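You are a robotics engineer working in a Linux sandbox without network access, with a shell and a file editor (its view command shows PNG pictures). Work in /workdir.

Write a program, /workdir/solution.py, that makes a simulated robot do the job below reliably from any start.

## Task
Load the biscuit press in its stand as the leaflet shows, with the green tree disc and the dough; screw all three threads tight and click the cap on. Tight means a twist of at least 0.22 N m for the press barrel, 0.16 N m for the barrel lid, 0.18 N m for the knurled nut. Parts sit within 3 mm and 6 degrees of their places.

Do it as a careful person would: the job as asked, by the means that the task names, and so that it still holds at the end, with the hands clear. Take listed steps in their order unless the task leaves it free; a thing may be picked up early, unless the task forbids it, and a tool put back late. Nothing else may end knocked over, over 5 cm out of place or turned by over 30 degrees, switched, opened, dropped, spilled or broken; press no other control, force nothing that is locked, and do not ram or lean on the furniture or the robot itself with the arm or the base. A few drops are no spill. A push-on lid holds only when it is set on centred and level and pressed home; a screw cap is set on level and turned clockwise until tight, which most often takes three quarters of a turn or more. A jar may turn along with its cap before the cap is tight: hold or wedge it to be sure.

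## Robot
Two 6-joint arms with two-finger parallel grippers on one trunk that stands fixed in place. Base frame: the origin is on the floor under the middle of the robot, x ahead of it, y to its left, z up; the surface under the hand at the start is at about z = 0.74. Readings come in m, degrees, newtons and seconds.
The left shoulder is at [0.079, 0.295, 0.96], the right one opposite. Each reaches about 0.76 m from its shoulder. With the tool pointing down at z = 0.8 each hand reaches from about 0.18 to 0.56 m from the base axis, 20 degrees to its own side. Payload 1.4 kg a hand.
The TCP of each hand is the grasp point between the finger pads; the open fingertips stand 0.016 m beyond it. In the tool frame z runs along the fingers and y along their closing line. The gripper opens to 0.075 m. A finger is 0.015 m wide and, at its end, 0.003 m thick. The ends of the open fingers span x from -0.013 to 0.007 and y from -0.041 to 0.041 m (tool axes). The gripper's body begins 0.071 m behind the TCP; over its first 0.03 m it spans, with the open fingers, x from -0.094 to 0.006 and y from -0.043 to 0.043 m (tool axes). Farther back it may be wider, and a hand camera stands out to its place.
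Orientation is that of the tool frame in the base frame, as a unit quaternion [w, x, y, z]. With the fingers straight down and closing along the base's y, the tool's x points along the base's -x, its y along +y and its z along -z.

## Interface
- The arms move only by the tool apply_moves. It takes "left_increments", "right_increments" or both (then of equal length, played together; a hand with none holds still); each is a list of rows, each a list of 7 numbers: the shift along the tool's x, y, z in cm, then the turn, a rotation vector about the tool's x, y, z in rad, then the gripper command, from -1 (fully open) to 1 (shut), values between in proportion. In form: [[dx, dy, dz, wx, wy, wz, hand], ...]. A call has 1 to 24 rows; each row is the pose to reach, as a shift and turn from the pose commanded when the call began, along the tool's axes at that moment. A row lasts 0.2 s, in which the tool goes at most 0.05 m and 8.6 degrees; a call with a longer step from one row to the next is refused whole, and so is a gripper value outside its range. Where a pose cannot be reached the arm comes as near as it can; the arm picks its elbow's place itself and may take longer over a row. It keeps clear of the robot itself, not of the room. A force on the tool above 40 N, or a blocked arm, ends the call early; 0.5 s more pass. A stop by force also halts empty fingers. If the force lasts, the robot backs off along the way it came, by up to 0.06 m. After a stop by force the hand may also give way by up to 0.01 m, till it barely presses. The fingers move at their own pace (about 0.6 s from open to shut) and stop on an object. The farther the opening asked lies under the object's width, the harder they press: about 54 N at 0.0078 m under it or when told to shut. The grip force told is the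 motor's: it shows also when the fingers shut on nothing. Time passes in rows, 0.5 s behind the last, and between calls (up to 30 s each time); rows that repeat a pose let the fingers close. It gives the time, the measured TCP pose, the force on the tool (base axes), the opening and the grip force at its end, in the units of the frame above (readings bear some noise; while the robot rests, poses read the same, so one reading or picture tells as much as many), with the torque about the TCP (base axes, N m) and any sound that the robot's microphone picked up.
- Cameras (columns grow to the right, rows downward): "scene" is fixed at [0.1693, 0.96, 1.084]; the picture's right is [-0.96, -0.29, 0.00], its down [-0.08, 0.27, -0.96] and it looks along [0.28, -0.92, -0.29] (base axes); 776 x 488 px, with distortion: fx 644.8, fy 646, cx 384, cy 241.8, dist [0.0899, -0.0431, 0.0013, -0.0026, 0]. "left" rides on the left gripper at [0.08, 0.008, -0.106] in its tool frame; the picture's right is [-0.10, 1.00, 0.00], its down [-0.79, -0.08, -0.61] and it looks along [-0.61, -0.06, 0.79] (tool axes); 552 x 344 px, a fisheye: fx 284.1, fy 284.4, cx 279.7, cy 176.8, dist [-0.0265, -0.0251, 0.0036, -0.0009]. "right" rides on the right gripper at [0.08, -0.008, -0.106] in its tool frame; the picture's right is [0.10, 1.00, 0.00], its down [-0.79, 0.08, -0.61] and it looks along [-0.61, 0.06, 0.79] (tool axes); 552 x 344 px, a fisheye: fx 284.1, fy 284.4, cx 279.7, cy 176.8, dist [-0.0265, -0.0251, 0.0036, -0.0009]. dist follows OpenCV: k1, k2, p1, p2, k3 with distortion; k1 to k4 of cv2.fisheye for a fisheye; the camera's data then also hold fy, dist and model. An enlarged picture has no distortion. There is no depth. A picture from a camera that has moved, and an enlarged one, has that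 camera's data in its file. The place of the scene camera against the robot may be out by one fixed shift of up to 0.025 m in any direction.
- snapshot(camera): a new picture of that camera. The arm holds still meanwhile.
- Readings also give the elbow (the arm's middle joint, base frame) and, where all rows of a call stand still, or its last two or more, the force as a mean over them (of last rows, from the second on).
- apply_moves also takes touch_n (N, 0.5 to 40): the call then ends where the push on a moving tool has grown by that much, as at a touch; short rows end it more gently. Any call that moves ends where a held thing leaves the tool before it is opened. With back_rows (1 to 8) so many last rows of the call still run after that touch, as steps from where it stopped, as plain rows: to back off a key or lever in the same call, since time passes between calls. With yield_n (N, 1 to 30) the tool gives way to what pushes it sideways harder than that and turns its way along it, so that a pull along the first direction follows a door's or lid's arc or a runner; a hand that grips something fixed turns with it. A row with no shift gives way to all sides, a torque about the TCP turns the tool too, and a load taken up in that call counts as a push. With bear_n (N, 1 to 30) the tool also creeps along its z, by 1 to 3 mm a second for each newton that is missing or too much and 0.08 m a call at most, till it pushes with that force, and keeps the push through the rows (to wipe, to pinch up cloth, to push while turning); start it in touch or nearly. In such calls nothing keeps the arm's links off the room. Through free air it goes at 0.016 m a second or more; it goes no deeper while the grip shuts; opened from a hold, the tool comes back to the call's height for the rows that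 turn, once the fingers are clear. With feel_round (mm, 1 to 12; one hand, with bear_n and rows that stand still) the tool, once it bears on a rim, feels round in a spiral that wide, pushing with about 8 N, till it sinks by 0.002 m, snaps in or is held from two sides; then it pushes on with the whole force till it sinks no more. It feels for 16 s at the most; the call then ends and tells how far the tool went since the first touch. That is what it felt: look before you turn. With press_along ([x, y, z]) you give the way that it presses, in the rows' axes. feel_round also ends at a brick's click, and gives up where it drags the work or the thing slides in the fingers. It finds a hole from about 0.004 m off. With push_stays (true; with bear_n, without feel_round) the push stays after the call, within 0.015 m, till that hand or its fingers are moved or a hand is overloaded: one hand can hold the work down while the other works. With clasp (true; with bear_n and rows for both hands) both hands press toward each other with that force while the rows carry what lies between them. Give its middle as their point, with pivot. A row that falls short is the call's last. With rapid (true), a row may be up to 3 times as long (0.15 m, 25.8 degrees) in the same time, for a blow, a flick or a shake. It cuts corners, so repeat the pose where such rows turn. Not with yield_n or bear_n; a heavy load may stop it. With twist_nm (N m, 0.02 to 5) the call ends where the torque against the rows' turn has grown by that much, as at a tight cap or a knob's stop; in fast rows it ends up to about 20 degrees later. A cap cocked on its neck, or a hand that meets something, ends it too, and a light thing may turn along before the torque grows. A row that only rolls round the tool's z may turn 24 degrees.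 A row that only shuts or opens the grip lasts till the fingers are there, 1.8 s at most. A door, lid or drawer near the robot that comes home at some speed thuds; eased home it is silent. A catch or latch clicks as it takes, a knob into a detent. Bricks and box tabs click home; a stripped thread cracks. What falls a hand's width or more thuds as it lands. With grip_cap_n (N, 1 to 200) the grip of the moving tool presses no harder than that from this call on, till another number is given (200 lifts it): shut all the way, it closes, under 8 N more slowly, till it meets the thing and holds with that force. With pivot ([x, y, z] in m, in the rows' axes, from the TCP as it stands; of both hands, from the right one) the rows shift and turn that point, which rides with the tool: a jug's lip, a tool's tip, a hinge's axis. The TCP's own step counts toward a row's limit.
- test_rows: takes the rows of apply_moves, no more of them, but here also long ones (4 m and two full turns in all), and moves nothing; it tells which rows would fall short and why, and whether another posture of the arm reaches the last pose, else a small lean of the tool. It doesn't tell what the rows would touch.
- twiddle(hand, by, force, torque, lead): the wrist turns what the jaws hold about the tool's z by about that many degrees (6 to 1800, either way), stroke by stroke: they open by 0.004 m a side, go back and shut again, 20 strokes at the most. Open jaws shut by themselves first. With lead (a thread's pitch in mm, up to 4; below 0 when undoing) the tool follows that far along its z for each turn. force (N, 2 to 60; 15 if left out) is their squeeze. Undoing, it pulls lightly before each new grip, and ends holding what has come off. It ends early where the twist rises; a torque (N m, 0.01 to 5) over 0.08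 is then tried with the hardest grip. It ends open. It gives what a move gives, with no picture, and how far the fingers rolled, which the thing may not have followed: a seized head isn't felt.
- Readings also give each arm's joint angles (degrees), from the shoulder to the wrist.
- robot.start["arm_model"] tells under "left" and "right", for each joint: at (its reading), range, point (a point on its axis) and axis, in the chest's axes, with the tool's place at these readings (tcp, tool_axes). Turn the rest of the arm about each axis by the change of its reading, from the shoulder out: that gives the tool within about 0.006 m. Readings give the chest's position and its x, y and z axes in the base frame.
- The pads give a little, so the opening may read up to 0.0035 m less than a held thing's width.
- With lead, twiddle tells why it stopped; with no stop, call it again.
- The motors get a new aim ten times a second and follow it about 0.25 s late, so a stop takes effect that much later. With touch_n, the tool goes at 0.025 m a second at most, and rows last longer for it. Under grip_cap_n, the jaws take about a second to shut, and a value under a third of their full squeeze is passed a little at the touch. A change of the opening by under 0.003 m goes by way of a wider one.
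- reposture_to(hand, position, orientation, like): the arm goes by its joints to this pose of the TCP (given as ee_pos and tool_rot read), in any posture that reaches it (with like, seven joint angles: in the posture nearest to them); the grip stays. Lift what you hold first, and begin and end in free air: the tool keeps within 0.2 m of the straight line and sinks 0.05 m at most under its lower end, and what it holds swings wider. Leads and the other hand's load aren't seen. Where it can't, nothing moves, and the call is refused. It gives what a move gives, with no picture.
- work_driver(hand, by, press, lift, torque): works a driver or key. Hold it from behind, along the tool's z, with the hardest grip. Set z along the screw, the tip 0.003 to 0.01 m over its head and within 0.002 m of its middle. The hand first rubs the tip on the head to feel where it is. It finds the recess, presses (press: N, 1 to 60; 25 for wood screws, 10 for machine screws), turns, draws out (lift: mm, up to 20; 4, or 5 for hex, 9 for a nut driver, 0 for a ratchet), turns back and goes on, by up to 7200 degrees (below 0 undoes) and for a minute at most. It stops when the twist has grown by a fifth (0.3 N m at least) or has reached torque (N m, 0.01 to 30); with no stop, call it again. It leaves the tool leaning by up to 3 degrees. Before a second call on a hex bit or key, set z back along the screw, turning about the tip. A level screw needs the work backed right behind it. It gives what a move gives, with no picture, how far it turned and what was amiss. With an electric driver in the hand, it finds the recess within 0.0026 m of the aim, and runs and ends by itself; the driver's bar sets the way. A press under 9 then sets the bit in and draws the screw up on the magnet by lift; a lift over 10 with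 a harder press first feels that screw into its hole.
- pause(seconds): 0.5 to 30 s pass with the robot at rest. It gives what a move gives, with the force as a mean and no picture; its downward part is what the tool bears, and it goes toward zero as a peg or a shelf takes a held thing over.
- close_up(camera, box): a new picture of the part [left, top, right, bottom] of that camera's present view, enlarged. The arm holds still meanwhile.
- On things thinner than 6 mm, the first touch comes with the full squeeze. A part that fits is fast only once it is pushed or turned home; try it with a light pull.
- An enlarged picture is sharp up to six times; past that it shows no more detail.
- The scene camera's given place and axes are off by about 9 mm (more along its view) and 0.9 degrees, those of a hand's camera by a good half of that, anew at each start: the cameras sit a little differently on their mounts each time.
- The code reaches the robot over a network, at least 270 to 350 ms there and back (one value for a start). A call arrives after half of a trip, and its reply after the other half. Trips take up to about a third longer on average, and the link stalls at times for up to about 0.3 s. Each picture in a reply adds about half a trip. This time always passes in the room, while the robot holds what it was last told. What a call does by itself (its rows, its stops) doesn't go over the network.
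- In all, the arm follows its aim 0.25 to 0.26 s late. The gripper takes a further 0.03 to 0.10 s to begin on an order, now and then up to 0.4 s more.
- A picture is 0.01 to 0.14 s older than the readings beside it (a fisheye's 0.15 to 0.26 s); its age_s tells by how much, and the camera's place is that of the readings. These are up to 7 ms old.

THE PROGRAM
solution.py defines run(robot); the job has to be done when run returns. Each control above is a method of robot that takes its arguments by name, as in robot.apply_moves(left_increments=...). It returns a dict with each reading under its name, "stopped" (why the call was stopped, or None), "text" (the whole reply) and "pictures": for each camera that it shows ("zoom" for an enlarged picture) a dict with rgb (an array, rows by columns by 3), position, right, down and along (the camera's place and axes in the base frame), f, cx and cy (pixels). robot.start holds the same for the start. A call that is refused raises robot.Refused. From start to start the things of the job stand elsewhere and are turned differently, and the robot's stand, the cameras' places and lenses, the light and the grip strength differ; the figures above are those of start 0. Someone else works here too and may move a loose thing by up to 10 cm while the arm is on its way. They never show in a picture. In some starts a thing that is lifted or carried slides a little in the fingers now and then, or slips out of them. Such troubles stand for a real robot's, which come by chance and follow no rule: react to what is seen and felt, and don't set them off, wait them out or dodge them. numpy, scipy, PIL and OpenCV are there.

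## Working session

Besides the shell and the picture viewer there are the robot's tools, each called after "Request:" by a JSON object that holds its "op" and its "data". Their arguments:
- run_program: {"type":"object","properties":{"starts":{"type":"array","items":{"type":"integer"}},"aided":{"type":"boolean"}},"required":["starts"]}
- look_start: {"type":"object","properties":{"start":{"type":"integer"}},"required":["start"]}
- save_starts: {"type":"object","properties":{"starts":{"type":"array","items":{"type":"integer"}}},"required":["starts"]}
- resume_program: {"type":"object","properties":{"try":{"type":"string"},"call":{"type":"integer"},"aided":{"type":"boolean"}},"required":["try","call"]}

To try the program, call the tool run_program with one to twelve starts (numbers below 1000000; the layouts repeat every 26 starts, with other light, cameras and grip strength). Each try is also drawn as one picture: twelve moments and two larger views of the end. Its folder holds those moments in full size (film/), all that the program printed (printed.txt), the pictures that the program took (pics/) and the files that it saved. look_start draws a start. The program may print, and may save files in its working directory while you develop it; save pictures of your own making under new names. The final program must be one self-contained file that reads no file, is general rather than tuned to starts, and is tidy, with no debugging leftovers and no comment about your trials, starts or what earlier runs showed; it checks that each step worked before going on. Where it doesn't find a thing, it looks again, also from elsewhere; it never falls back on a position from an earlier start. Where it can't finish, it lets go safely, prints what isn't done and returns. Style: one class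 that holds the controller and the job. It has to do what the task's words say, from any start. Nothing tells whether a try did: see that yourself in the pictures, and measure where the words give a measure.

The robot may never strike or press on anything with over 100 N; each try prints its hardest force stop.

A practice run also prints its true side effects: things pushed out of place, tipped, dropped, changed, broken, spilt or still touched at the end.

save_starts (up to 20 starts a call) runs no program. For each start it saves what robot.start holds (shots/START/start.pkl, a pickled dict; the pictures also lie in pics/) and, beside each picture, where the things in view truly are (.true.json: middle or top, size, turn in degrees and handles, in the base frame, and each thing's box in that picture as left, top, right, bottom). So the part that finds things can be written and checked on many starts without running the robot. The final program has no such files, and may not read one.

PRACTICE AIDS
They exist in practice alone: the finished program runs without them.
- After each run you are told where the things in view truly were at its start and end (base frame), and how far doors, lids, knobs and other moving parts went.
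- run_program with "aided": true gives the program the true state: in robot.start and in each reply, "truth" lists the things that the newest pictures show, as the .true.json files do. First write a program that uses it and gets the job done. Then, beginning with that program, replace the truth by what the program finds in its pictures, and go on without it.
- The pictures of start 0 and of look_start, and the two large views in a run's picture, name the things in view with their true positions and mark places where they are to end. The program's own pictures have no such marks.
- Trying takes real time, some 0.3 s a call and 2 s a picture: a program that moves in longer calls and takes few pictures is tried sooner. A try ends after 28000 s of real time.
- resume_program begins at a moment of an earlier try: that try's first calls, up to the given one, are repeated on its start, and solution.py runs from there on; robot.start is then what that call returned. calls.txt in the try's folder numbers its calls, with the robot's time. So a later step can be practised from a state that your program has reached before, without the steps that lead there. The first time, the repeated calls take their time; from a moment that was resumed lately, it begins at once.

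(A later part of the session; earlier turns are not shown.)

```bash
cd /workdir && cat src/a_geometry.py src/b_shapes.py
```

```text
"""Loads the biscuit press: ring, tree disc, barrel, dough, plunger, lid, finger bar, nut and cap.

Every part has a small mesh whose edges are fitted to close-ups from the hand cameras. One Kalman
filter turns these fits into the places of the parts and the errors of both arms. One hand works
while the other watches from the side. Lengths are in metres unless said otherwise, angles in
radians, and poses are 4 x 4 matrices (or stacks of them).
"""
from itertools import product
from types import SimpleNamespace as Record

import cv2
import numpy as np
from numpy.linalg import inv, norm
from scipy.spatial.transform import Rotation

MM, DEG = 1e-3, np.pi / 180
X, Y, Z = range(3)
HANDS = ("left", "right")
OTHER = {"left": "right", "right": "left"}
SIDE = {"left": -1, "right": 1}
TABLE = 0.74


# ------------------------------------------------------------------------------------------ poses

def shift(x, y, z):
    offset = np.stack(np.broadcast_arrays(x, y, z), -1)
    pose = np.tile(np.eye(4), offset.shape[:-1] + (1, 1))
    pose[..., :3, 3] = offset
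    return pose


def rise(z):
    return shift(0, 0, z)


def turn(axis, angle):
    pose = np.tile(np.eye(4), np.shape(angle) + (1, 1))
    i, j = (axis + 1) % 3, (axis + 2) % 3
    pose[..., i, i] = pose[..., j, j] = np.cos(angle)
    pose[..., j, i], pose[..., i, j] = np.sin(angle), -np.sin(angle)
    return pose


def as_pose(step):
    """The pose that a screw motion leads to, given as a shift and a rotation vector."""
    way, spin = np.array(step, float).reshape(2, 3)
    pose = shift(*way + np.cross(spin, way / 2 + np.cross(spin, way) / 6))
    pose[:3, :3] = cv2.Rodrigues(spin)[0]
    return pose


def as_step(pose):
    """The screw motion that leads to a pose."""
    place, spin = pose[..., :3, 3], Rotation.from_matrix(pose[..., :3, :3]).as_rotvec()
    return np.concatenate([place - np.cross(spin, place / 2 - np.cross(spin, place) / 12), spin], -1)


def straight(start, end, pace, turn_pace):
    """Poses that lead from one pose to another in even steps of at most these sizes."""
    step = as_step(inv(start) @ end)
    count = int(max(norm(step[:3]) / pace, norm(step[3:]) / turn_pace)) + 1
    return [start @ as_pose(step * k / count) for k in range(1, count)] + [end]


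def apply(pose, points):
    return np.asarray(points) @ pose[:3, :3].T + pose[:3, 3]


def adjoint(pose):
    """Maps a small step in a pose's own axes to the same motion about the origin."""
    out = np.kron(np.eye(2), pose[:3, :3])
    out[:3, 3:] = np.cross(pose[:3, 3], pose[:3, :3].T).T
    return out


def wrap(angle, period=2 * np.pi):
    return (angle + period / 2) % period - period / 2


def heading(vector):
    return np.arctan2(vector[..., Y], vector[..., X])


def lean(pose):
    return np.arccos(np.clip(pose[..., Z, Z], -1, 1))


def steps(start, end, pace):
    return np.linspace(start, end, int(abs(end - start) / pace) + 2)[1:]


def grid(*axes):
    return [values.ravel() for values in np.meshgrid(*axes, indexing="ij")]


# ------------------------------------------------------------------------------------------- arms

JOINT_AXES = (Z, Y, Y, Y, X, Z)
JOINT_ZEROS = np.array([0, 0, 0, 0, 90, 0]) * DEG
JOINT_LIMITS = np.array([[-100, -85, 22, -88, 8, -118], [125, 118, 172, 88, 172, 118]]) * DEG
LINKS = np.array([[20, 0, 0], [0, 0, 264], [-60, 0, 245], [0, 0, 74.1], [0, 0, 0], [44, 0, 166.2]]) * MM
PARKED = np.array([-15, -30, 115, 55, 90, 0]) * DEG
ARM_WEIGHTS = [(2, rise(0), 11.8), (3, rise(0), 7.8), (4, rise(0), 4.9), (6, shift(-0.044, 0, -0.1), 9.8)]
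FULL_OPENING = 0.075
PAD = shift(0.5 * MM, 0, 9 * MM)
# Sections of a finger in mm: z, back edge, inner face and outer face. Its front is flat.
FINGER = np.array([[-62, -94, 3.9, 24.6], [-50.4, -64.5, 3.2, 23.7], [-11.7, -29.8, 0.83, 7.54],
                   [1.7, -17.7, 0, 5.13], [15.5, -5.25, 0, 2.64]])
FINGER_FRONT = 6.1


def shoulder(hand):
    return np.array([0.06, -0.3 * SIDE[hand], 0.96])


def joint_signs(hand):
    return np.array([SIDE[hand], 1, 1, 1, SIDE[hand], SIDE[hand]])


def frames(hand, joints, flaws=None):
    """The frames of the six joints and of the tool; flaws are small errors ahead of each joint."""
    angles = (joints - JOINT_ZEROS) * joint_signs(hand)
    chain = [shift(*shoulder(hand))]
    for i, axis in enumerate(JOINT_AXES):
        if flaws is not None:
            chain[i] = chain[i] @ flaws[i]
        chain.append(chain[i] @ turn(axis, angles[..., i]) @ shift(*LINKS[i]))
    return chain


def solve_joints(hand, tool):
    """Inverse kinematics. A pose out of reach gives a stretched elbow, which is past its limit."""
    wrist = (tool @ np.append(-LINKS[5], 1))[..., :3] - shoulder(hand)
    swing = heading(wrist)
    local = turn(Z, -swing) @ tool
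    pitch = np.arctan2(local[..., X, Z], local[..., Z, Z])
    out = norm(wrist[..., :2], axis=-1) - LINKS[0, X] - LINKS[3, Z] * np.sin(pitch)
    up = wrist[..., Z] - LINKS[3, Z] * np.cos(pitch)
    upper, fore = norm(LINKS[1:3], axis=1)
    bend = np.arccos(np.clip((out ** 2 + up ** 2 - upper ** 2 - fore ** 2) / (2 * upper * fore), -1, 1))
    lift = np.arctan2(out, up) - np.arctan2(fore * np.sin(bend), upper + fore * np.cos(bend))
    elbow = bend - np.arctan2(LINKS[2, X], LINKS[2, Z])
    angles = [swing, lift, elbow, wrap(pitch - lift - elbow), -np.arcsin(np.clip(local[..., Y, Z], -1, 1)),
              np.arctan2(local[..., Y, X], local[..., Y, Y])]
    return np.stack(angles, -1) * joint_signs(hand) + JOINT_ZEROS


def joint_room(joints):
    """How far the nearest joint is from its limit."""
    return np.minimum(joints - JOINT_LIMITS[0], JOINT_LIMITS[1] - joints).min(-1)


def joint_loads(hand, joints, weights):
    """The torque on each joint from weights, each given as (frame, place in that frame, newtons)."""
    chain, loads = frames(hand, joints), np.zeros(np.shape(joints))
    for (i, axis), (link, place, weight) in product(enumerate(JOINT_AXES), weights):
        if link > i:
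            moment = np.cross((chain[link] @ place - chain[i])[..., :3, 3], [0, 0, -weight])
            loads[..., i] += (moment * chain[i][..., :3, axis]).sum(-1)
    return loads * joint_signs(hand)


def grip_pose(azimuth, pitch, height):
    """The tool in a part's frame, its pads on the part's axis and its fingers pitched from upright."""
    return rise(height) @ turn(Z, azimuth) @ turn(Y, np.pi - pitch) @ inv(PAD)


def backed_off(tool, share=1):
    """The pose from which a grip is approached, and to which the hand withdraws."""
    return rise(0.035 * share) @ tool @ rise(-0.035 * share)


def hand_balls(opening):
    """Balls (x, y, z, radius) that cover the gripper and its camera, in the tool's frame."""
    balls = []
    for z in (14, 8, 0, -10, -22, -35, -48, -60):
        back, inner, outer = (np.interp(z, FINGER[:, 0], FINGER[:, k]) for k in (1, 2, 3))
        radius = (outer - inner) / 2
        for x, side in product(np.linspace(back + radius, FINGER_FRONT - radius, 2 if z > 5 else 4), (-1, 1)):
            balls.append([x, side * (opening / MM / 2 + inner + radius), z, radius])
    balls += [[x, y, -72, 8] for x, y in product(range(-86, 0, 14), (-10, 0, 10))]
    balls += [[x, y, -86, 20] for x, y in product((-74, -44, -14), (-32, 0, 32))]
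    balls += [[-44, 0, z, 40] for z in (-115, -145, -175)]
    balls += [[15, 0, -119, 14], [50, 0, -119, 16], [89, -8, -118, 17], [89, 8, -118, 17]]
    return np.array(balls) * MM


def carried(frame, balls):
    return balls[:, :3] @ np.swapaxes(frame[..., :3, :3], -1, -2) + frame[..., None, :3, 3]


def arm_gaps(chain, tool_balls, solids):
    """The gaps from an arm with these frames to the table, to each solid and to its own upper arm."""
    forearm = np.array([[0, 0, z, 38] for z in range(-200, 1, 40)]) * MM
    wrist = np.array([[-35, 0, -37, 36], [-45, 0, 0, 40]]) * MM
    centres = [carried(chain[3], forearm), carried(chain[4], wrist), carried(chain[6], tool_balls)]
    room = clearance(np.concatenate(centres, -2), np.r_[forearm, wrist, tool_balls][:, 3], solids)
    own = clearance(carried(inv(chain[2]) @ chain[6], tool_balls), tool_balls[:, 3], [(np.eye(4), post(50, -300, 40))])
    return np.concatenate([room, own[..., 1:]], -1)


def arm_solids(chain, opening):
    """Roomy solids round an arm that stands still."""
    return [(chain[2], post(60, -300, 55)), (chain[3], post(55, -290, 50)),
            (chain[4] @ shift(-0.025, 0, 0), block(70, 50, -80, 45, 40)),
            (chain[6] @ shift(-0.044, 0, 0), block(60, 72, -170, -40, 20)),
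            (chain[6] @ shift(-0.02, 0, 0), block(32, opening / MM / 2 + 22, -40, 20, 10)),
            (chain[6] @ shift(0.055, 0, 0), block(62, 30, -145, -92, 10))]


# ----------------------------------------------------------------------------------------- solids

def block(half_x, half_y, bottom, top, corner=1):
    """An upright block with rounded corners, given in mm."""
    return np.array([half_x, half_y, bottom, top, corner]) * MM


def post(radius, bottom, top):
    return block(radius, radius, bottom, top, radius)


def clearance(centres, radii, solids):
    """For each set of balls, its gap to the table and to each of the placed solids."""
    gaps = [(centres[..., Z] - TABLE - radii).min(-1)]
    points = centres.reshape(-1, 3).T.astype(np.float32)
    for pose, solid in solids:
        half_x, half_y, bottom, top, corner = solid.tolist()
        into = inv(pose).astype(np.float32)
        x, y, z = into[:3, :3] @ points + into[:3, 3:]
        x, y = np.abs(x) - half_x + corner, np.abs(y) - half_y + corner
        side = np.sqrt(np.maximum(x, 0) ** 2 + np.maximum(y, 0) ** 2) + np.minimum(np.maximum(x, y), 0) - corner
        up = np.abs(z - (bottom + top) / 2) - (top - bottom) / 2
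        away = np.sqrt(np.maximum(side, 0) ** 2 + np.maximum(up, 0) ** 2) + np.minimum(np.maximum(side, up), 0)
        gaps.append((away.reshape(centres.shape[:-1]) - radii).min(-1))
    return np.stack(gaps, -1)


# ----------------------------------------------------------------------- shapes, all given in mm

AROUND = np.arange(48) * 2 * np.pi / 48


def circle(radius, z):
    return np.c_[radius * np.cos(AROUND), radius * np.sin(AROUND), np.full(len(AROUND), z)]


def hexagon(apothem, z):
    return circle(apothem / np.cos(AROUND % (np.pi / 3) - np.pi / 6), z)


def mirrored(quarter, z):
    half = np.r_[quarter, quarter[::-1] * [-1, 1]]
    return np.c_[np.r_[half, -half], np.full(2 * len(half), z)]


def arc(x, y, radius, first, last, count):
    angles = np.linspace(first, last, count)
    return np.c_[x + radius * np.cos(angles), y + radius * np.sin(angles)]


def oblong(half_x, half_y, corner, z):
    return mirrored(arc(half_x - corner, half_y - corner, corner, 0, np.pi / 2, 12), z)


def bar_outline(inset, z):
    end = arc(46, 1.9, 9 - inset, 0, np.pi / 2, 6)
    return mirrored(np.r_[end, arc(0, 0, 18.9 - inset, np.arcsin((10.9 - inset) / (18.9 - inset)), 1.48, 6)], z)


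def loft(rings, creases=(), opaque=True):
    """A mesh through the rings. Its edges show as outlines, at sharp corners and at the creases."""
    points = np.array(rings) * MM
    count, size = points.shape[:2]
    points = points.reshape(-1, 3)
    here = np.arange(count * size).reshape(count, size)
    ahead = np.roll(here, -1, 1)
    normals = np.cross(points[ahead[1:]] - points[here[:-1]], points[here[1:]] - points[ahead[:-1]])
    normals /= norm(normals, axis=2, keepdims=True) + 1e-15
    level = np.abs(normals[..., Z]).min(1) > 0.9999
    normals[level] = np.sign(normals[level].sum(1, keepdims=True)) * [0, 0, 1]
    one = np.r_[normals[:-1], np.roll(normals, 1, 1)].reshape(-1, 3)
    other = np.r_[normals[1:], normals].reshape(-1, 3)
    sharp = (one * other).sum(1) < 0.6
    sharp[:(count - 2) * size] = np.repeat(np.isin(np.arange(1, count - 1), creases), size)
    edges = np.c_[np.r_[here[1:-1], here[:-1]].ravel(), np.r_[ahead[1:-1], here[1:]].ravel()]
    faces = np.c_[np.r_[here[:-1], here[:-1]].ravel(), np.r_[ahead[:-1], ahead[1:]].ravel(),
                  np.r_[ahead[1:], here[1:]].ravel()]
    return Record(edges=points[edges], one=one, other=other, sharp=sharp, faces=points[faces if opaque else faces[:0]])


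def lathe(profile, creases=(), opaque=True):
    return loft([circle(radius, z) for radius, z in profile], creases, opaque)


def puck(radius, height, bevel):
    return lathe([(0, 0), (radius - bevel, 0), (radius, bevel), (radius, height - bevel), (radius - bevel, height),
                  (0, height)])


def tapered_box(sections):
    """A mesh through rectangles, each given as (x0, x1, y0, y1, z)."""
    rings = [np.array([[x1, y0, z], [x1, y1, z], [x0, y1, z], [x0, y0, z]]) for x0, x1, y0, y1, z in sections]
    return loft([np.tile(rings[0].mean(0), (4, 1)), *rings, np.tile(rings[-1].mean(0), (4, 1))])


def joined(*meshes):
    return Record(**{key: np.concatenate([vars(mesh)[key] for mesh in meshes]) for key in vars(meshes[0])})


def fingers_mesh(opening):
    half = opening / MM / 2
    return joined(*(tapered_box([(back, FINGER_FRONT, *sorted([side * (half + inner), side * (half + outer)]), z)
                                 for z, back, inner, outer in FINGER]) for side in (-1, 1)))


PALM = tapered_box([(-94, 6, -43, 43, -100), (-94, 6, -70, 70, -58)])
DISC = puck(22.5, 5, 0.6)
MESHES = {
    "stand": loft([circle(0, 0), oblong(64.7, 64.7, 4.9, 0), oblong(68, 68, 8.2, 3.3), oblong(68, 68, 8.2, 22.1),
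                   oblong(67.4, 67.4, 7.6, 23.4), oblong(66.1, 66.1, 6.3, 24), circle(45, 24), hexagon(30.05, 24),
                   hexagon(28.67, 22.2), hexagon(28.67, 14), circle(0, 14)], creases=(7, 8, 9)),
    "ring": loft([circle(19, 3.6), circle(19, 0), hexagon(27.5, 0), hexagon(27.85, 1), hexagon(27.85, 18),
                  circle(24.7, 18), circle(23.4, 16.9), circle(23.4, 3.6), circle(19, 3.6), circle(19, 0)],
                 creases=(4, 5, 6, 8)),
    "disc": DISC, "heart": DISC, "star": DISC,
    "barrel": joined(lathe([(22.1, 70.4), (22.85, 70.4), (22.85, 77.1), (22.1, 77.1)], creases=(1, 2)),
                     lathe([(20, 0), (22.4, 0), (22.1, 90), (20.9, 90), (20.9, 80)], creases=(2, 3), opaque=False)),
    "dough": puck(18, 65, 2.7),
    "plunger": lathe([(0, 0), (18.4, 0), (19.4, 1), (19.4, 8), (18.9, 8.5), (4.95, 8.5), (4.95, 133), (3.6, 135),
                      (0, 135)]),
    "lid": lathe([(0, 0), (27.35, 0), (27.35, 12.8), (26.4, 14.7), (8.8, 14.7), (8.8, 34), (7.8, 35), (5.4, 35),
                  (5.4, 15), (0, 15)], creases=(7,)),
    "bar": loft([circle(9.5, 9), circle(9.5, 0), bar_outline(1, 0), bar_outline(0, 1.5), bar_outline(0, 7.5),
                 bar_outline(1, 9), circle(9.5, 9), circle(9.5, 0)], creases=(6,)),
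    "nut": lathe([(9.4, 12), (9.4, 0), (15.3, 0), (16.2, 1), (16.2, 11), (15.3, 12), (9.4, 12), (9.4, 0)],
                 creases=(5, 6)),
    "cap": lathe([(0, 0), (11.9, 0), (11.9, 11.9), (17.8, 11.9), (18.9, 14.2), (18.9, 22), (15, 26), (0, 26)]),
    "coaster": puck(44, 6, 1),
}
SOLIDS = {
    "stand": [block(68, 68, 0, 24, 8)], "ring": [post(29, 0, 18)],
    "disc": [post(22.5, 0, 5)], "heart": [post(22.5, 0, 5)], "star": [post(22.5, 0, 5)],
    "barrel": [post(22.8, 0, 90)], "dough": [post(18, 0, 65)], "plunger": [post(19.4, 0, 9), post(5, 0, 135)],
    "lid": [post(27.4, 0, 15), post(8.8, 0, 35)], "bar": [post(19, 0, 9), block(55, 11, 0, 9, 9)],
    "nut": [post(16.2, 0, 12)], "cap": [post(12, 0, 12), post(19, 12, 26)], "coaster": [post(44, 0, 6)],
    "disc rest": [block(115, 32, 0, 18)], "leaflet": [block(215, 193 - 48 * k, 0, 66 * k + 50) for k in range(4)],
}
ROBOT_BODY = [(np.eye(4), block(155, 435, 820, 885)), (np.eye(4), post(80, 0, 1600)),
              *((shift(*shoulder(hand)), post(70, -100, 50)) for hand in HANDS)]
HEIGHT = {name: max(solid[3] for solid in solids) for name, solids in SOLIDS.items()}
RADIUS = {name: norm(mesh.edges - [0, 0, HEIGHT[name] / 2], axis=2).max() for name, mesh in MESHES.items()}
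```

```bash
cd /workdir && cat src/c_edges.py src/d_colours.py
```

```text
# ----------------------------------------------------------------------- fitting meshes to edges

def project(points, shot):
    return points[..., :2] / points[..., 2:] * shot.focal + shot.centre


def fisheye(points, lens):
    off_axis = norm(points[..., :2], axis=-1, keepdims=True) + 1e-9
    angle = np.arctan2(off_axis, points[..., 2:])
    bent = angle * np.polyval([*lens["dist"][::-1], 1], np.minimum(angle, 1.3) ** 2)
    return points[..., :2] / off_axis * bent * [lens["f"], lens["fy"]] + [lens["cx"], lens["cy"]]


def shadow_cones(mesh, pose):
    """For each face turned to the camera, the planes round the space that it hides."""
    corners = apply(pose, mesh.faces)
    planes = np.cross(corners[:, [1, 2, 0]], corners[:, [2, 0, 1]])
    volume = (planes[:, 0] * corners[:, 0]).sum(1)
    facing = volume < -1e-14
    return (planes[facing] / volume[facing, None, None]).transpose(1, 0, 2).astype(np.float32)


def hidden(points, cones):
    a, b, c = cones @ points.T.astype(np.float32)
    return ((a >= 0) & (b >= 0) & (c >= 0) & (a + b + c > 1 + 0.7 * MM / points[:, Z])).any(0)


def outline(mesh, pose, shot, blockers=None, count=260):
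    """Points along the edges of a mesh that show in a shot, with their pixels and outward normals."""
    to_eye = inv(pose)[:3, 3] - mesh.edges[:, 0]
    one, other = (to_eye * mesh.one).sum(1) > 0, (to_eye * mesh.other).sum(1) > 0
    shown = np.flatnonzero((one != other) | (one & mesh.sharp))
    ends = apply(pose, mesh.edges[shown])
    ends[..., Z] = np.maximum(ends[..., Z], 0.02)
    along = np.diff(project(ends, shot), axis=1)[:, 0]
    length = norm(along, axis=1) + 1e-9
    total = np.cumsum(length)
    marks = np.arange(0.5, total[-1], max(2, total[-1] / count))
    k = np.searchsorted(total, marks)
    share = ((total[k] - marks) / length[k])[:, None]
    points = ends[k, 0] * share + ends[k, 1] * (1 - share)
    pixels = project(points, shot)
    normals = along[k, ::-1] * [1, -1] / length[k, None]
    outward = project(points + 1e-4 * (mesh.one + mesh.other)[shown[k]] @ pose[:3, :3].T, shot) - pixels
    normals[(outward * normals).sum(1) < 0] *= -1
    aside = np.c_[normals, np.zeros(len(k))] * points[:, 2:] / shot.focal
    seen = ((pixels > 4) & (pixels < np.array(shot.image.shape[1::-1]) - 5)).all(1)
    seen[seen] = ~hidden((points + 0.4 * aside)[seen], shadow_cones(mesh, pose))
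    for offset in (-3, 3) if blockers is not None else ():
        seen[seen] = ~hidden((points + offset * aside)[seen], blockers)
    return Record(points=apply(inv(pose), points[seen]), pixels=pixels[seen], normals=normals[seen])


def edge_peaks(image, line, reach):
    """Offsets and strengths of the four best edges across each point of an outline."""
    pitch = 0.5 if reach < 8 else 1
    offsets = np.arange(-reach - 1, reach + 1.01, pitch)
    profile = 0
    for slide in (-1.5, 0, 1.5):
        start = line.pixels + slide * line.normals[:, ::-1] * [1, -1]
        pixels = (start[:, None] + offsets[:, None] * line.normals[:, None]).astype(np.float32)
        profile += cv2.remap(image, pixels, None, cv2.INTER_CUBIC, borderMode=cv2.BORDER_REPLICATE) / 3
    slope = norm(profile[:, 2:] - profile[:, :-2], axis=2) / (2 * pitch)
    before, middle, after = slope[:, :-2], slope[:, 1:-1], slope[:, 2:]
    strength = np.where((middle >= before) & (middle > after), middle, 0)
    place = offsets[2:-2] + pitch / 2 * (before - after) / np.minimum(before - 2 * middle + after, -1e-6)
    best = np.argsort(-strength, 1)[:, :4]
    return np.take_along_axis(place, best, 1), np.take_along_axis(strength, best, 1)


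def edge_maps(shot, cell):
    """Coarse maps of how well an edge runs in each of eight directions."""
    if cell not in shot.maps:
        smooth = cv2.GaussianBlur(shot.image, (0, 0), 1)
        dx, dy = cv2.Sobel(smooth, -1, 1, 0) / 8, cv2.Sobel(smooth, -1, 0, 1) / 8
        xx, yy, xy = (dx * dx).sum(2), (dy * dy).sum(2), (dx * dy).sum(2)
        power = xx + yy + 1e-6
        shot.maps[cell] = []
        for angle in np.arange(8, dtype=np.float32) * np.pi / 4:
            match = np.clip(((xx - yy) * np.cos(angle) + 2 * xy * np.sin(angle)) / power, 0, 1)
            score = cv2.dilate(match * match * match * power / (power + 36), np.ones((2 * cell + 1,) * 2))
            shot.maps[cell].append(cv2.GaussianBlur(score, (0, 0), 0.7 * cell)[::cell, ::cell].copy())
    return shot.maps[cell]


def best_swing(line, shot, reach):
    """The turn about the camera, up to so many pixels, that lays an outline best on the edges, and
    how well it lies then."""
    cell = 4
    cells = int(reach / cell) + 1
    size = 2 * cells + 1
    votes = np.zeros((size, size), np.float32)
    direction = np.round(heading(line.normals) / (np.pi / 8)).astype(int) % 8
    for k, score in enumerate(edge_maps(shot, cell)):
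        score = np.pad(score, cells + 1)
        for x, y in np.round(line.pixels[direction == k] / cell).astype(int) + 1:
            votes += score[y:y + size, x:x + size]
    slide = (np.array(np.unravel_index(votes.argmax(), votes.shape))[::-1] - cells) * cell
    a, b = (np.append(line.pixels.mean(0) + offset - shot.centre, shot.focal) for offset in (0, slide))
    return as_pose([0, 0, 0, *np.cross(a, b) / norm(a) / norm(b)]), votes.max() / (len(direction) + 10)


def fit_edges(mesh, expected, spread, shot, blockers=None):
    """Fits a mesh near its expected pose in the camera's frame; spread is that pose's covariance.
    Where that leaves much room, the best of several starts is taken."""
    best = Record(pose=expected, score=0, surprise=0, line=outline(mesh, expected, shot, blockers))
    if len(best.line.points) < 25:
        return best
    slopes = pixel_slopes(best.line, expected, shot)
    doubt = 3.5 * np.sqrt((slopes @ spread * slopes).sum(1).max())
    reaches = np.maximum([16, 8, 4, 3], 1.4 * MM * shot.focal / norm(expected[:3, 3]))
    draws = np.random.default_rng(0).multivariate_normal(np.zeros(6), 2 * spread, 8)
    for draw in [np.zeros(6), *np.c_[draws, -draws].reshape(-1, 6)][:int(doubt / 4) + 1]:
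        pose = expected @ as_pose(draw)
        line = outline(mesh, pose, shot, blockers)
        if doubt > 12 and len(line.points):
            pose = best_swing(line, shot, min(doubt, 250))[0] @ pose
        fit = refine(mesh, pose, expected, inv(spread), shot, blockers, reaches[int(doubt < 8):])
        if fit and fit.score - fit.surprise / 300 > best.score - best.surprise / 300:
            best = fit
        if best.score > 0.68:
            break
    return best


def refine(mesh, pose, expected, prior, shot, blockers, reaches):
    """Draws a mesh's outline onto the edges within so many pixels, ever more narrowly."""
    for reach in reaches:
        line = outline(mesh, pose, shot, blockers)
        if len(line.points) < 25:
            return None
        places, strength = edge_peaks(shot.image, line, reach)
        quality = strength ** 2 / (strength ** 2 + 9) * np.sqrt(strength / (strength.max(1, keepdims=True) + 1e-6))
        for width in reach * np.array([0.7, 0.5, 0.35, 0.25, 0.2, 0.2]):
            moved = ((project(apply(pose, line.points), shot) - line.pixels) * line.normals).sum(1)
            misses = places - moved[:, None]
            weights = quality / (1 + (misses / width) ** 2) ** 2
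            chosen = np.arange(len(moved)), weights.argmax(1)
            slopes = pixel_slopes(line, pose, shot)
            weighted = slopes.T * weights[chosen] * 0.2 / width ** 2
            pull = weighted @ misses[chosen] - prior @ as_step(inv(expected) @ pose)
            pose = pose @ as_pose(np.linalg.solve(weighted @ slopes + prior, pull))
    step = as_step(inv(expected) @ pose)
    return Record(pose=pose, score=weights[chosen].mean(), line=line, weights=weights[chosen], step=step,
                  information=weighted @ slopes, surprise=step @ prior @ step)


def pixel_slopes(line, pose, shot):
    """How far each outline point moves along its normal, in pixels, for a small step of the pose."""
    points = apply(pose, line.points)
    slope = np.c_[line.normals, -(line.normals * points[:, :2]).sum(1) / points[:, Z]] * shot.focal / points[:, 2:]
    slope = slope @ pose[:3, :3]
    return np.c_[slope, np.cross(line.points, slope)]



# ----------------------------------------------------------------------- spotting things by colour

def paint(hue, saturation, value, height=0, radius=0, tilts=(0,)):
    """What a thing looks like: ranges of colour (degrees, per cent) in a patch round a point of its
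    axis (mm), and the tilts (degrees) at which it may rest."""
    return Record(hue=hue, saturation=saturation, value=value, spot=np.array([0, 0, height]) * MM, radius=radius * MM,
                  tilts=np.array(tilts) * DEG)


BLUISH = paint((180, 240), (7, 50), (25, 95))
TABLE_RGB = np.array([102, 115, 128], np.float32)
TABLE_PAINT = paint((195, 225), (13, 28), (42, 58))
PAINTS = {
    "stand": paint((15, 50), (7, 24), (52, 85), 20, 75),
    "heart": paint((-20, 15), (25, 55), (45, 130), 4, 22),
    "star": paint((34, 60), (50, 100), (55, 130), 4, 22),
    "disc": paint((105, 160), (25, 75), (25, 90), 4, 22),
    "lid": paint((-12, 10), (48, 100), (25, 110), 14, 28, tilts=(0, 132.5, 90)),
    "coaster": paint((0, 70), (0, 16), (64, 130), 5, 44),
    "dough": paint((32, 50), (28, 56), (40, 130), 33, 25, tilts=(0, 90)),
    "nut": paint((32, 56), (48, 100), (20, 110), 7, 17),
    "cap": paint((0, 360), (0, 22), (8, 33), 17, 19, tilts=(0, 180, 90, 64)),
    "bar": paint((0, 360), (0, 22), (8, 33), 6, 28),
    "plunger": paint((0, 70), (0, 16), (58, 130), 6, 19, tilts=(0, 96.6)),
    "barrel": paint((-35, 14), (11, 70), (22, 62), 75, 24, tilts=(0, 90)),
    "ring": paint((0, 360), (0, 12), (40, 130), 14, 31, tilts=(0, 180)),
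}
CELL = 4 * MM
CELLS = np.stack(np.meshgrid(np.arange(0.05, 0.95, CELL), np.arange(-0.75, 0.75, CELL), TABLE), -1)[:, :, 0]


def as_hsv(rgb):
    return cv2.cvtColor(rgb / np.float32(255), cv2.COLOR_RGB2HSV) * np.float32([1, 100, 100])


def painted(hsv, colour):
    hue, saturation, value = np.moveaxis(hsv, -1, 0)
    return ((((hue - colour.hue[0]) % 360 <= colour.hue[1] - colour.hue[0]) | (saturation < 4))
            & (saturation == np.clip(saturation, *colour.saturation)) & (value == np.clip(value, *colour.value)))


def balanced(rgb, free):
    """A picture with light and colour cast taken out, so that the table looks the same all over."""
    rgb = rgb.astype(np.float32)
    even = cv2.morphologyEx(rgb.sum(2), cv2.MORPH_GRADIENT, np.ones((7, 7))) < 0.1 * rgb.sum(2)
    table = np.dstack([rgb, np.ones_like(free)]) * (painted(as_hsv(rgb), BLUISH) & even & free)[..., None]
    local = cv2.GaussianBlur(table, (0, 0), 25) + 0.03 * table.mean((0, 1)) + 1e-6 * np.float32([*TABLE_RGB, 1])
    return rgb * TABLE_RGB * local[..., 3:] / local[..., :3]


def hulls(view, patches):
    """A mask of a wide view that covers the hull of each set of points, with a margin."""
    mask = np.zeros(view.lens["rgb"].shape[:2], np.uint8)
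    for pixels in fisheye(apply(inv(view.camera), patches), view.lens):
        cv2.fillConvexPoly(mask, cv2.convexHull(pixels.round().astype(np.int32)), 1)
    return cv2.dilate(mask, np.ones((7, 7))) > 0


def explain(view, name, pose):
    """Takes a known thing out of a wide view. Those on which others may rest count as ground."""
    mask = hulls(view, [apply(pose, MESHES[name].edges[:, 0])])
    if name in ("stand", "coaster"):
        view.ground |= mask & painted(view.hsv, PAINTS[name])
    else:
        view.free &= ~mask


def from_above(view, masks, height=0):
    """Masks of a wide view, laid out on the cells of a plane this high above the table."""
    pixels = fisheye(apply(inv(view.camera) @ rise(height), CELLS), view.lens).astype(np.float32)
    return [cv2.remap((mask & view.free).astype(np.float32), pixels, None, cv2.INTER_LINEAR) for mask in masks]


def share(cells, zone):
    return cv2.filter2D(cells, -1, zone / zone.sum())


def colour_spots(view, name):
    """Points, best first, where a wide view has a patch of a thing's colour and size on the table."""
    colour = PAINTS[name]
    mine, ground, free = from_above(view, [painted(view.hsv, colour) & ~view.ground, view.ground, True], colour.spot[Z])
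    reach = int((colour.radius + 0.045) / CELL)
    away = np.hypot(*np.mgrid[-reach:reach + 1, -reach:reach + 1]) * CELL - colour.radius
    around = (away > 0.012) & (away < 0.045)
    score = share(mine, away < 0) - 1.5 * share(mine, around) / (share(free, around) + 0.01)
    score *= np.clip(3 * share(ground, around) / (share(free, around) + 0.1) - 0.3, 0, 1)
    score = cv2.GaussianBlur(score, (0, 0), 1)
    peaks = (score > (0.06 if name == "barrel" else 0.2)) & (score == cv2.dilate(score, np.ones((reach, reach))))
    return (CELLS + colour.spot)[peaks][np.argsort(-score[peaks])]


def resting_poses(name, tilt, floors):
    """The ways in which a thing may rest at this tilt on floors of these heights."""
    period = {"stand": 180, "bar": 180, "ring": 60}.get(name, 360 if np.sin(tilt) > 0.01 else 1)
    yaw, floor = grid(np.arange(0, period, 10) * DEG, list(floors))
    lowest = apply(turn(Y, tilt), MESHES[name].edges)[..., Z].min()
    return rise(TABLE + floor - lowest) @ turn(Z, yaw) @ turn(Y, tilt)


def onto_ray(name, pose, eye, spot):
    """Slides a thing over its floor until its coloured patch is on the ray from an eye to a spot."""
    mark = apply(pose, PAINTS[name].spot)
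    return shift(*eye + (spot - eye) * (mark - eye)[Z] / (spot - eye)[Z] - mark) @ pose


def is_green(shot, pixels):
    """Whether much of what lies within an outline is green."""
    mask = cv2.fillConvexPoly(np.zeros(shot.image.shape[:2], np.uint8), cv2.convexHull(pixels.astype(np.int32)), 1)
    red, green, blue = shot.image[mask > 0].T
    return np.mean((green > 1.15 * red) & (green > blue)) > 0.25


def leaflet_pose(bare):
    """Where the leaflet's easel stands: a notch of its width in the far side of the bare table."""
    bare, best = bare.astype(np.float32), (-np.inf, None)
    down, across = np.mgrid[-70:71, -70:71] * CELL
    for yaw in np.arange(-150, -29, 4) * DEG:
        x, y = np.abs(across * np.cos(yaw) + down * np.sin(yaw)), down * np.cos(yaw) - across * np.sin(yaw)
        score = (share(bare, (x < 0.21) & (y < 0) & (y > -0.03)) - 2 * share(bare, (x < 0.21) & (y > 0) & (y < 0.08))
                 + share(bare, (x > 0.21) & (x < 0.25) & (y > 0) & (y < 0.08)))
        if score.max() > best[0]:
            best = score.max(), shift(*CELLS.reshape(-1, 3)[score.argmax()]) @ turn(Z, yaw) @ shift(0, 0.193, 0)
    return best[1]
```

```bash
cd /workdir && cat src/e_state.py src/f_seeing.py src/g_finding.py
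```

```text
# ---------------------------------------------------------------------------------------- the job

FRICTION = np.array([0.27, 0.15, 0.37, 0.38, 0.25, 0.33]) * DEG
FRICTION_BY_LOAD = np.array([0, 0.05, 0, 0, 0, 0]) * DEG
STIFFNESS = np.array([80, 80, 80, 10, 10, 10])
PLAY = 0.06 * DEG


def doubts(across, along, tilt, spin=0.01):
    """Standard deviations of a pose, given in mm and degrees."""
    return np.array([across * MM, across * MM, along * MM, tilt * DEG, tilt * DEG, spin * DEG])


def part(width, grip, pitches, gates, seat, lead=0, period=10, yaw=0):
    """How a part is held and where it goes, in mm and degrees. The grip's height is above the part's
    foot, the other heights are those of that foot above the table. At each gate the part is lined up
    with a guide just above one height, then lowered to another. It looks the same after each period."""
    return Record(width=width * MM, grip=grip * MM, pitches=np.array(pitches) * DEG, seat=seat * MM, lead=lead * MM,
                  gates=[Record(guide=guide, mouth=mouth * MM, end=end * MM) for guide, mouth, end in gates],
                  period=period * DEG, yaw=yaw * DEG, opening=min((width + 22) * MM, FULL_OPENING))


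PARTS = {
    "ring": part(56, 15, (35, 43, 25, 49, 15, 5), [("stand", 24, 18.5)], 14, period=60),
    "disc": part(45, 9, (35, 45, 25, 52, 15, 5), [("ring", 32, 34)], 18),
    "barrel": part(45, 50, (50, 58, 42, 66, 34), [("ring", 32, 30.7)], 23.2, lead=3),
    "dough": part(34, 60, (45, 55, 35, 65, 25, 75, 15), [("barrel", 114, 70)], 23),
    "plunger": part(10, 75, (55, 65, 45, 75, 35), [("barrel", 113, 89)], 88),
    "lid": part(17.6, 27, (52, 56, 48), [("plunger", 223, 124), ("barrel", 113, 110.8)], 103.3, lead=3),
    "bar": part(37.8, 11, (48, 51, 44), [("plunger", 223, 149), ("lid", 139, 121)], 118.3, period=180, yaw=91),
    "nut": part(32, 12, (48, 51, 44), [("plunger", 223, 149), ("lid", 139, 133.3)], 127.3, lead=2),
    "cap": part(38, 19, (45, 52, 38), [("plunger", 223, 212.5)], 211),
}
SLIDE = np.array([3 * MM, 0.2 * MM, 3 * MM, 0.4 * DEG, 4 * DEG, 0.4 * DEG])


class PressLoader:
    def __init__(self, robot):
        self.robot, self.reply = robot, robot.start
        self.value, self.parent, self.slot = {}, {}, {}
        self.spread = np.zeros((0, 0))
        self.things, self.arms = [], {}
        self.bare = np.zeros(CELLS.shape[:2], bool)
        self.random = np.random.default_rng(0)
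        for hand in HANDS:
            lens, tool = robot.start["pictures"][hand], self.read_tool(hand)
            mount = inv(tool) @ self.read_camera(lens)
            self.arms[hand] = Record(lens=lens, mount=mount, command=tool, joints=solve_joints(hand, tool), jaw=-1.0)
            for i, axis in enumerate(JOINT_AXES):
                doubt = doubts(0.7, 0.7, 0.2, 0.2)
                doubt[3 + axis] = (1.2 if i < 3 else 3.5) * DEG
                self.assume((hand, i), np.eye(4), doubt)
            self.assume((hand, "camera"), mount, doubts(4.5, 5.5, 0.4, 0.4), hand)
            self.assume((hand, "sag"), np.array([0, 3, 3, 30, 20, 0]) * DEG / 100,
                        np.array([1, 4, 4, 12, 12, 10]) * DEG / 100)
            self.assume((hand, "play"), np.zeros(6), np.full(6, PLAY))

    # ------------------------------------------------------------------------------- readings

    def read_tool(self, hand):
        pose = shift(*self.reply[hand + "_ee_pos"])
        pose[:3, :3] = Rotation.from_quat(np.roll(self.reply[hand + "_tool_rot"], -1)).as_matrix()
        return pose

    @staticmethod
    def read_camera(picture):
        pose = shift(*picture["position"])
        pose[:3, :3] = Rotation.from_matrix(np.c_[picture["right"], picture["down"], picture["along"]]).as_matrix()
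        return pose

    def opening(self, hand):
        return self.reply[hand + "_grip_width"]

    def note_tool(self, hand, tool):
        """Takes in a reading of the tool; the joints' play is forgotten as they move."""
        arm, joints = self.arms[hand], solve_joints(hand, tool)
        kept, slot = np.exp(-np.abs(joints - arm.joints).max() / (8 * DEG)), self.slot[hand, "play"]
        self.value[hand, "play"] *= kept
        self.spread[slot] *= kept
        self.spread[:, slot] *= kept
        self.loosen((hand, "play"), np.full(6, PLAY * np.sqrt(1 - kept ** 2)))
        arm.joints = joints

    # ----------------------------------------------------------------------------- the filter

    def assume(self, name, value, doubt, parent=None):
        """Starts a pose, or a vector of six, anew."""
        if name not in self.slot:
            self.slot[name] = slice(len(self.spread), len(self.spread) + 6)
            self.spread = np.pad(self.spread, (0, 6))
        if name in SOLIDS and name not in self.things:
            self.things.append(name)
        self.value[name], self.parent[name] = value, parent
        self.spread[self.slot[name]] = self.spread[:, self.slot[name]] = 0
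        self.loosen(name, doubt)

    def forget(self, name):
        self.value[name], self.parent[name] = self.pose(name), None
        self.things.remove(name)

    def loosen(self, name, doubt):
        """Adds doubt in the axes of what carries a thing: about the pads, else about its own foot."""
        value, axes = self.value[name], np.eye(6)
        if value.ndim == 2:
            gripped = name in PARTS and self.parent[name] in HANDS
            axes = adjoint(inv(value) @ (PAD if gripped else shift(*value[:3, 3])))
        self.spread[self.slot[name], self.slot[name]] += axes * doubt ** 2 @ axes.T

    def true_frames(self, hand, joints):
        give = self.value[hand, "sag"] * joint_loads(hand, joints, ARM_WEIGHTS) + self.value[hand, "play"]
        return frames(hand, joints + give, [self.value[hand, i] for i in range(6)])

    def joints_for(self, hand, tool):
        """The joint readings at which the tool truly has this pose."""
        joints = wanted = solve_joints(hand, tool)
        for _ in range(4):
            joints = joints + wanted - solve_joints(hand, self.true_frames(hand, joints)[6])
        return joints

    def locate(self, name):
        """A pose in the base frame, and how it moves with the filter's state."""
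        slopes = np.zeros((6, len(self.spread)))
        if name is None:
            return np.eye(4), slopes
        if name in HANDS:
            joints = self.arms[name].joints
            chain, screws = self.true_frames(name, joints), slopes[:, self.slot[name, "play"]]
            for i, (axis, sign) in enumerate(zip(JOINT_AXES, joint_signs(name))):
                slopes[:, self.slot[name, i]] = motion = adjoint(chain[i])
                screws[:, i] = sign * motion[:, 3 + axis]
            slopes[:, self.slot[name, "sag"]] = screws * joint_loads(name, joints, ARM_WEIGHTS)
            return chain[6], slopes
        pose, slopes = self.locate(self.parent[name])
        pose = pose @ self.value[name]
        slopes[:, self.slot[name]] = adjoint(pose)
        return pose, slopes

    def pose(self, name):
        return self.locate(name)[0]

    def middle(self, name):
        return apply(self.pose(name), [0, 0, HEIGHT[name] / 2])

    def relative(self, origin, name):
        """A pose in another's frame, and how it steps in its own axes with the filter's state."""
        (base, base_slopes), (pose, slopes) = self.locate(origin), self.locate(name)
        return inv(base) @ pose, adjoint(inv(pose)) @ (slopes - base_slopes)

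    def attach(self, name, parent, doubt):
        """From now on the thing moves with a hand, with the stand or (None) not at all."""
        self.value[name], slopes = self.relative(parent, name)
        self.parent[name] = parent
        self.spread[self.slot[name]] = slopes @ self.spread
        self.spread[:, self.slot[name]] = self.spread @ slopes.T
        self.loosen(name, doubt)

    def learn(self, slopes, spread, step, information):
        """Updates the state from a pose that had this spread and was then refined by this step."""
        gain = np.linalg.solve(spread, slopes @ self.spread).T
        self.spread -= gain @ (spread - inv(inv(spread) + information)) @ gain.T
        self.spread = (self.spread + self.spread.T) / 2
        for name, value in self.value.items():
            change = gain[self.slot[name]] @ step
            self.value[name] = value + change if value.ndim == 1 else value @ as_pose(change)

    # --------------------------------------------------------------------------------- seeing

    def close_up(self, hand, box):
        picture = self.robot.close_up(camera=hand, box=[int(edge) for edge in box])["pictures"]["zoom"]
        tool = self.read_camera(picture) @ inv(self.arms[hand].mount)
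        self.note_tool(hand, tool)
        return Record(hand=hand, tool=tool, rgb=picture["rgb"], focal=picture["f"], maps={},
                      centre=np.array([picture["cx"], picture["cy"]]) - 0.5,
                      image=cv2.GaussianBlur(picture["rgb"].astype(np.float32), (0, 0), 0.7),
                      fingers={side: fingers_mesh(self.opening(side)) for side in HANDS})

    def snap(self, hand, point, radius):
        """A close-up of a ball round a point."""
        lens = self.arms[hand].lens
        local = apply(inv(self.pose((hand, "camera"))), point)
        half = np.clip(lens["f"] * radius / norm(local), 46, 165)
        middle = np.clip(fisheye(local, lens), half, np.array(lens["rgb"].shape[1::-1]) - 1 - half)
        return self.close_up(hand, [*middle - half, *middle + half])

    def blockers(self, shot, name, pose):
        """The shadows of all that may hide a thing at this pose in the camera's frame."""
        eye = inv(self.pose((shot.hand, "camera")))
        meshes = []
        for hand in HANDS:
            tool = eye @ self.pose(hand)
            meshes += [(PALM, tool)] + [(shot.fingers[hand], tool)] * (hand != name)
        if name not in HANDS:
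            target = apply(pose, [0, 0, HEIGHT[name] / 2])
            for other in self.things:
                if other != name and other in MESHES:
                    place = eye @ self.pose(other)
                    middle = apply(place, [0, 0, HEIGHT[other] / 2])
                    if norm(middle - target * norm(middle) / norm(target)) < RADIUS[name] + RADIUS[other]:
                        meshes.append((MESHES[other], place))
        return np.concatenate([shadow_cones(*mesh) for mesh in meshes], 1)

    def match(self, shot, name):
        """Fits a thing, or a hand's fingers, where the filter expects it in a shot."""
        pose, slopes = self.relative((shot.hand, "camera"), name)
        ray = inv(pose)[:3, 3]
        spread = slopes @ self.spread @ slopes.T + np.diag(doubts(0.15, 0.2, 0.2, 0.2) ** 2)
        spread[:3, :3] += np.outer(ray, ray) * (0.002 if name in ("stand", *HANDS) else 0.008) ** 2
        mesh = shot.fingers[name] if name in HANDS else MESHES[name]
        fit = fit_edges(mesh, pose, spread, shot, self.blockers(shot, name, pose))
        fit.slopes, fit.spread = slopes, spread
        return fit

    def observe(self, shot, name, least=0.33):
        """Learns from a thing in a shot, and tells whether it was seen where it was expected."""
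        fit = self.match(shot, name)
        if fit.score < least or fit.surprise > 40 or (name == "disc" and not is_green(shot, fit.line.pixels)):
            return False
        if name == "stand" and norm(fit.step[:3]) > 0.012:
            # After a long step the filter's slopes are stale, so the shot is fitted once more.
            self.learn(fit.slopes, fit.spread, fit.step, 0)
            return self.observe(shot, name, least)
        self.learn(fit.slopes, fit.spread, fit.step, fit.information)
        return True

    def look(self, hand, names, point=None, radius=None):
        """Takes a close-up, by default of the last thing named, and gives the names of those seen."""
        if point is None:
            point, radius = self.middle(names[-1]), RADIUS[names[-1]] + 0.025
        shot = self.snap(hand, point, radius)
        return [name for name in names if self.observe(shot, name)]

    def viewpoints(self, hand, point, distances, elevations, ignore=(), rolls=(0,)):
        """Postures from which a hand's camera has a point in plain view between the open fingers."""
        swing, distance, elevation, roll, nod = grid(np.arange(-70, 71, 14) * DEG, distances,
                                                     np.array(elevations) * DEG, np.array(rolls) * DEG,
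                                                     np.array([6, 18]) * DEG)
        azimuth = heading(point - shoulder(hand)) + swing
        mount = self.value[hand, "camera"]
        squint = np.arctan2(-mount[X, Z], mount[Z, Z]) - nod
        eye = shift(*point) @ turn(Z, azimuth) @ turn(Y, np.pi / 2 + elevation) @ rise(-distance)
        joints = self.joints_for(hand, eye @ turn(Z, roll) @ turn(Y, squint) @ shift(*-mount[:3, 3]))
        k = np.flatnonzero(joint_room(joints) > 4 * DEG)
        k = k[self.gaps(hand, joints[k]).min(-1) > 0.03]
        sight = point + (eye[k, None, :3, 3] - point) * np.linspace(0.25, 0.9, 12)[:, None]
        free = clearance(sight, 0, self.obstacles(hand, ignore))[:, 1:].min(-1)
        return Record(joints=joints[k], azimuth=azimuth[k], swing=swing[k], elevation=elevation[k],
                      distance=distance[k], roll=roll[k], nod=nod[k], blocked=np.clip(1 - free / 0.025, 0, 3))

    def view(self, hand, point, distance, elevation, swing=0, roll=0, ignore=()):
        """Brings a camera as near as it can to looking at a point in the given way (in degrees)."""
        views = self.viewpoints(hand, point, distance + np.array([0, 0.05, 0.12, 0.2]), range(15, 76, 12), ignore,
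                                sorted({0, roll}))
        cost = (np.abs(views.swing - swing * DEG) + np.abs(views.elevation - elevation * DEG) + views.blocked
                + np.abs(views.roll - roll * DEG) + 4 * views.distance - views.nod / 2)
        return any(self.travel(hand, views.joints[k]) for k in np.argsort(cost)[:3])

    # -------------------------------------------------------------------------------- finding

    def missing(self):
        return [name for name in ("stand", *PARTS) if name not in self.things]

    def mounted(self):
        return ["stand"] + [name for name in PARTS if self.parent.get(name) == "stand"]

    def overview(self, hand):
        """A wide view from a hand's camera, with the hand itself masked out."""
        rgb = self.robot.snapshot(camera=hand)["pictures"][hand]["rgb"]
        view = Record(camera=self.pose((hand, "camera")), lens=self.arms[hand].lens)
        gripper = apply(self.pose(hand), np.r_[fingers_mesh(self.opening(hand)).faces, PALM.faces])
        view.clear = (rgb.max(2) > 8) & ~hulls(view, gripper)
        view.hsv = as_hsv(balanced(rgb, view.clear))
        view.free, view.ground = view.clear.copy(), painted(view.hsv, TABLE_PAINT)
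        return view

    def in_sight(self, hand, view, point, name):
        """Whether a wide view would show a thing plainly if it stood at this point."""
        local = apply(inv(view.camera), point)
        patch = cv2.getRectSubPix(np.pad(view.clear, 1).astype(np.uint8), (25, 25), tuple(fisheye(local, view.lens)))
        room = clearance(np.linspace(point, view.camera[:3, 3], 30)[3:], 0, self.obstacles(hand, [name]))
        return norm(local) < 0.8 and patch.all() and room[1:].min() > 5 * MM

    def recognise(self, hand, name, spot):
        """Takes a close-up of a spot and tries a thing there in all the ways that it may rest."""
        shot, camera = self.snap(hand, spot, RADIUS[name] + 0.045), self.pose((hand, "camera"))
        eye, best = camera[:3, 3], Record(score=-1)
        bases = [base for base in ("coaster", "disc rest", "stand") if base in self.things]
        gaps = clearance(spot[None] * [1, 1, 0] + [0, 0, TABLE], 0.03, [(self.pose(b), SOLIDS[b][0]) for b in bases])
        floors = {0, HEIGHT["disc rest"] * (MESHES[name] is DISC), *(HEIGHT[b] for b in np.compress(gaps[1:] < 0, bases))}
        doubt = doubts(12, 2.5 if len(floors) > 1 else 0.3, 0.1, 5)
        for tilt in PAINTS[name].tilts:
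            poses = [onto_ray(name, pose, eye, spot) for pose in resting_poses(name, tilt, floors)]
            blockers = self.blockers(shot, name, inv(camera) @ poses[0])
            lines = [outline(MESHES[name], inv(camera) @ pose, shot, blockers, 130) for pose in poses]
            reach = 0.035 * shot.focal / norm(spot - eye)
            for k in np.argsort([best_swing(line, shot, reach)[1] if len(line.points) else 0 for line in lines])[-3:]:
                self.assume(name, poses[k], doubt)
                fit = self.match(shot, name)
                score = fit.score - 0.08 * (tilt > 0)
                if score > best.score:
                    best = Record(score=score, pose=poses[k], spot=apply(camera @ fit.pose, PAINTS[name].spot))
        self.assume(name, onto_ray(name, best.pose, eye, best.spot), doubt)
        if best.score > 0.33 and self.observe(shot, name, 0.38):
            return True
        self.forget(name)
        return False

    def confirm(self, hand, name):
        """Whether a thing is still seen where it was; if not, it has to be found anew."""
        if not self.look(hand, [name]):
            self.forget(name)
        return name in self.things

    def scan(self, hand, names=tuple(PAINTS)):
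        """Looks over the table: finds things that are not yet known, and notices those that have gone."""
        view = self.overview(hand)
        for name in [name for name in names if name in self.things]:
            spot, spots = apply(self.pose(name), PAINTS[name].spot), colour_spots(view, name)
            ray = (spot - view.camera[:3, 3]) / norm(spot - view.camera[:3, 3])
            if (name in self.mounted() or (norm(np.cross(spots - spot, ray), axis=1) < 0.018).any()
                    or not self.in_sight(hand, view, spot, name) or self.confirm(hand, name)):
                explain(view, name, self.pose(name))
        for name in [name for name in names if name not in self.things]:
            spots = [spot for spot in colour_spots(view, name)[:5] if self.in_sight(hand, view, spot, name)]
            if any(self.recognise(hand, name, spot) for spot in spots[:2]):
                explain(view, name, self.pose(name))
        if "heart" in self.things and "star" in self.things:
            heart, star = self.middle("heart")[:2], self.middle("star")[:2]
            self.assume("disc rest", shift(*(heart + star) / 2, TABLE) @ turn(Z, heading(heart - star)), np.zeros(6))
        return from_above(view, [painted(view.hsv, TABLE_PAINT)])[0] > 0.5

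    def calibrate(self, hand):
        """Finds how the camera sits from the fingers' outlines, and the arm's errors from the stand."""
        self.view(hand, np.array([0.47, -0.05 * SIDE[hand], TABLE]), 0.45, 51)
        seen = 0
        for opening, least in ((30, 0.6), (55, 0.6), (20, 0.55), (45, 0.5), (10, 0.45), (35, 0.4)):
            if seen < 2:
                self.set_jaws(hand, opening * MM)
                seen += self.observe(self.snap(hand, apply(self.pose(hand), [0, 0, -0.02]), 0.055), hand, least)
        self.set_jaws(hand, FULL_OPENING)
        seen = 0
        for style in ((0.45, 51, 0, 0), (0.3, 40, 35, -30), (0.28, 65, 0, 30), (0.3, 40, -35, 30), (0.4, 60, 20, 0)) * 2:
            guess = np.array([0.45, 0, TABLE]) + self.random.normal(0, [0.06, 0.1, 0])
            if "stand" not in self.things:
                self.scan(hand, ["stand"])
            if "stand" not in self.things:
                self.view(hand, guess, 0.45, 55)
            elif seen < 4 and self.view(hand, self.middle("stand"), *style, ignore=["stand"]):
                seen += len(self.look(hand, ["stand"], self.middle("stand"), 0.125 if seen else 0.17))
        if seen < 2:
            raise RuntimeError("the stand was not found")

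    def survey(self):
        for hand in HANDS:
            self.park(OTHER[hand])
            self.calibrate(hand)
            for x, y, distance, elevation in ((0.55, 0.08, 0.48, 51), (0.38, 0.38, 0.42, 63), (0.28, 0.08, 0.42, 63)):
                if self.view(hand, np.array([x, -y * SIDE[hand], TABLE]), distance, elevation):
                    self.bare |= self.scan(hand)
        self.assume("leaflet", leaflet_pose(self.bare), np.zeros(6))

    def search(self):
        """Looks for missing parts: first where they were last, then ever farther and from other sides."""
        for tried in range(16):
            if not self.missing():
                return
            name = self.missing()[0]
            last = self.value[name][:3, 3] if name in self.value else np.array([0.45, 0, 0])
            point = np.clip(last + self.random.normal(0, 0.025 * tried, 3), [0.25, -0.5, TABLE], [0.7, 0.5, TABLE])
            hand = HANDS[int((point[Y] < 0) != (tried % 3 == 2))]
            self.park(OTHER[hand])
            if self.view(hand, point, 0.35, 63 - 15 * (tried % 2), self.random.normal(0, 30) * (tried > 0)):
                self.scan(hand)
        if self.missing():
            raise RuntimeError("not found: " + ", ".join(self.missing()))
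```

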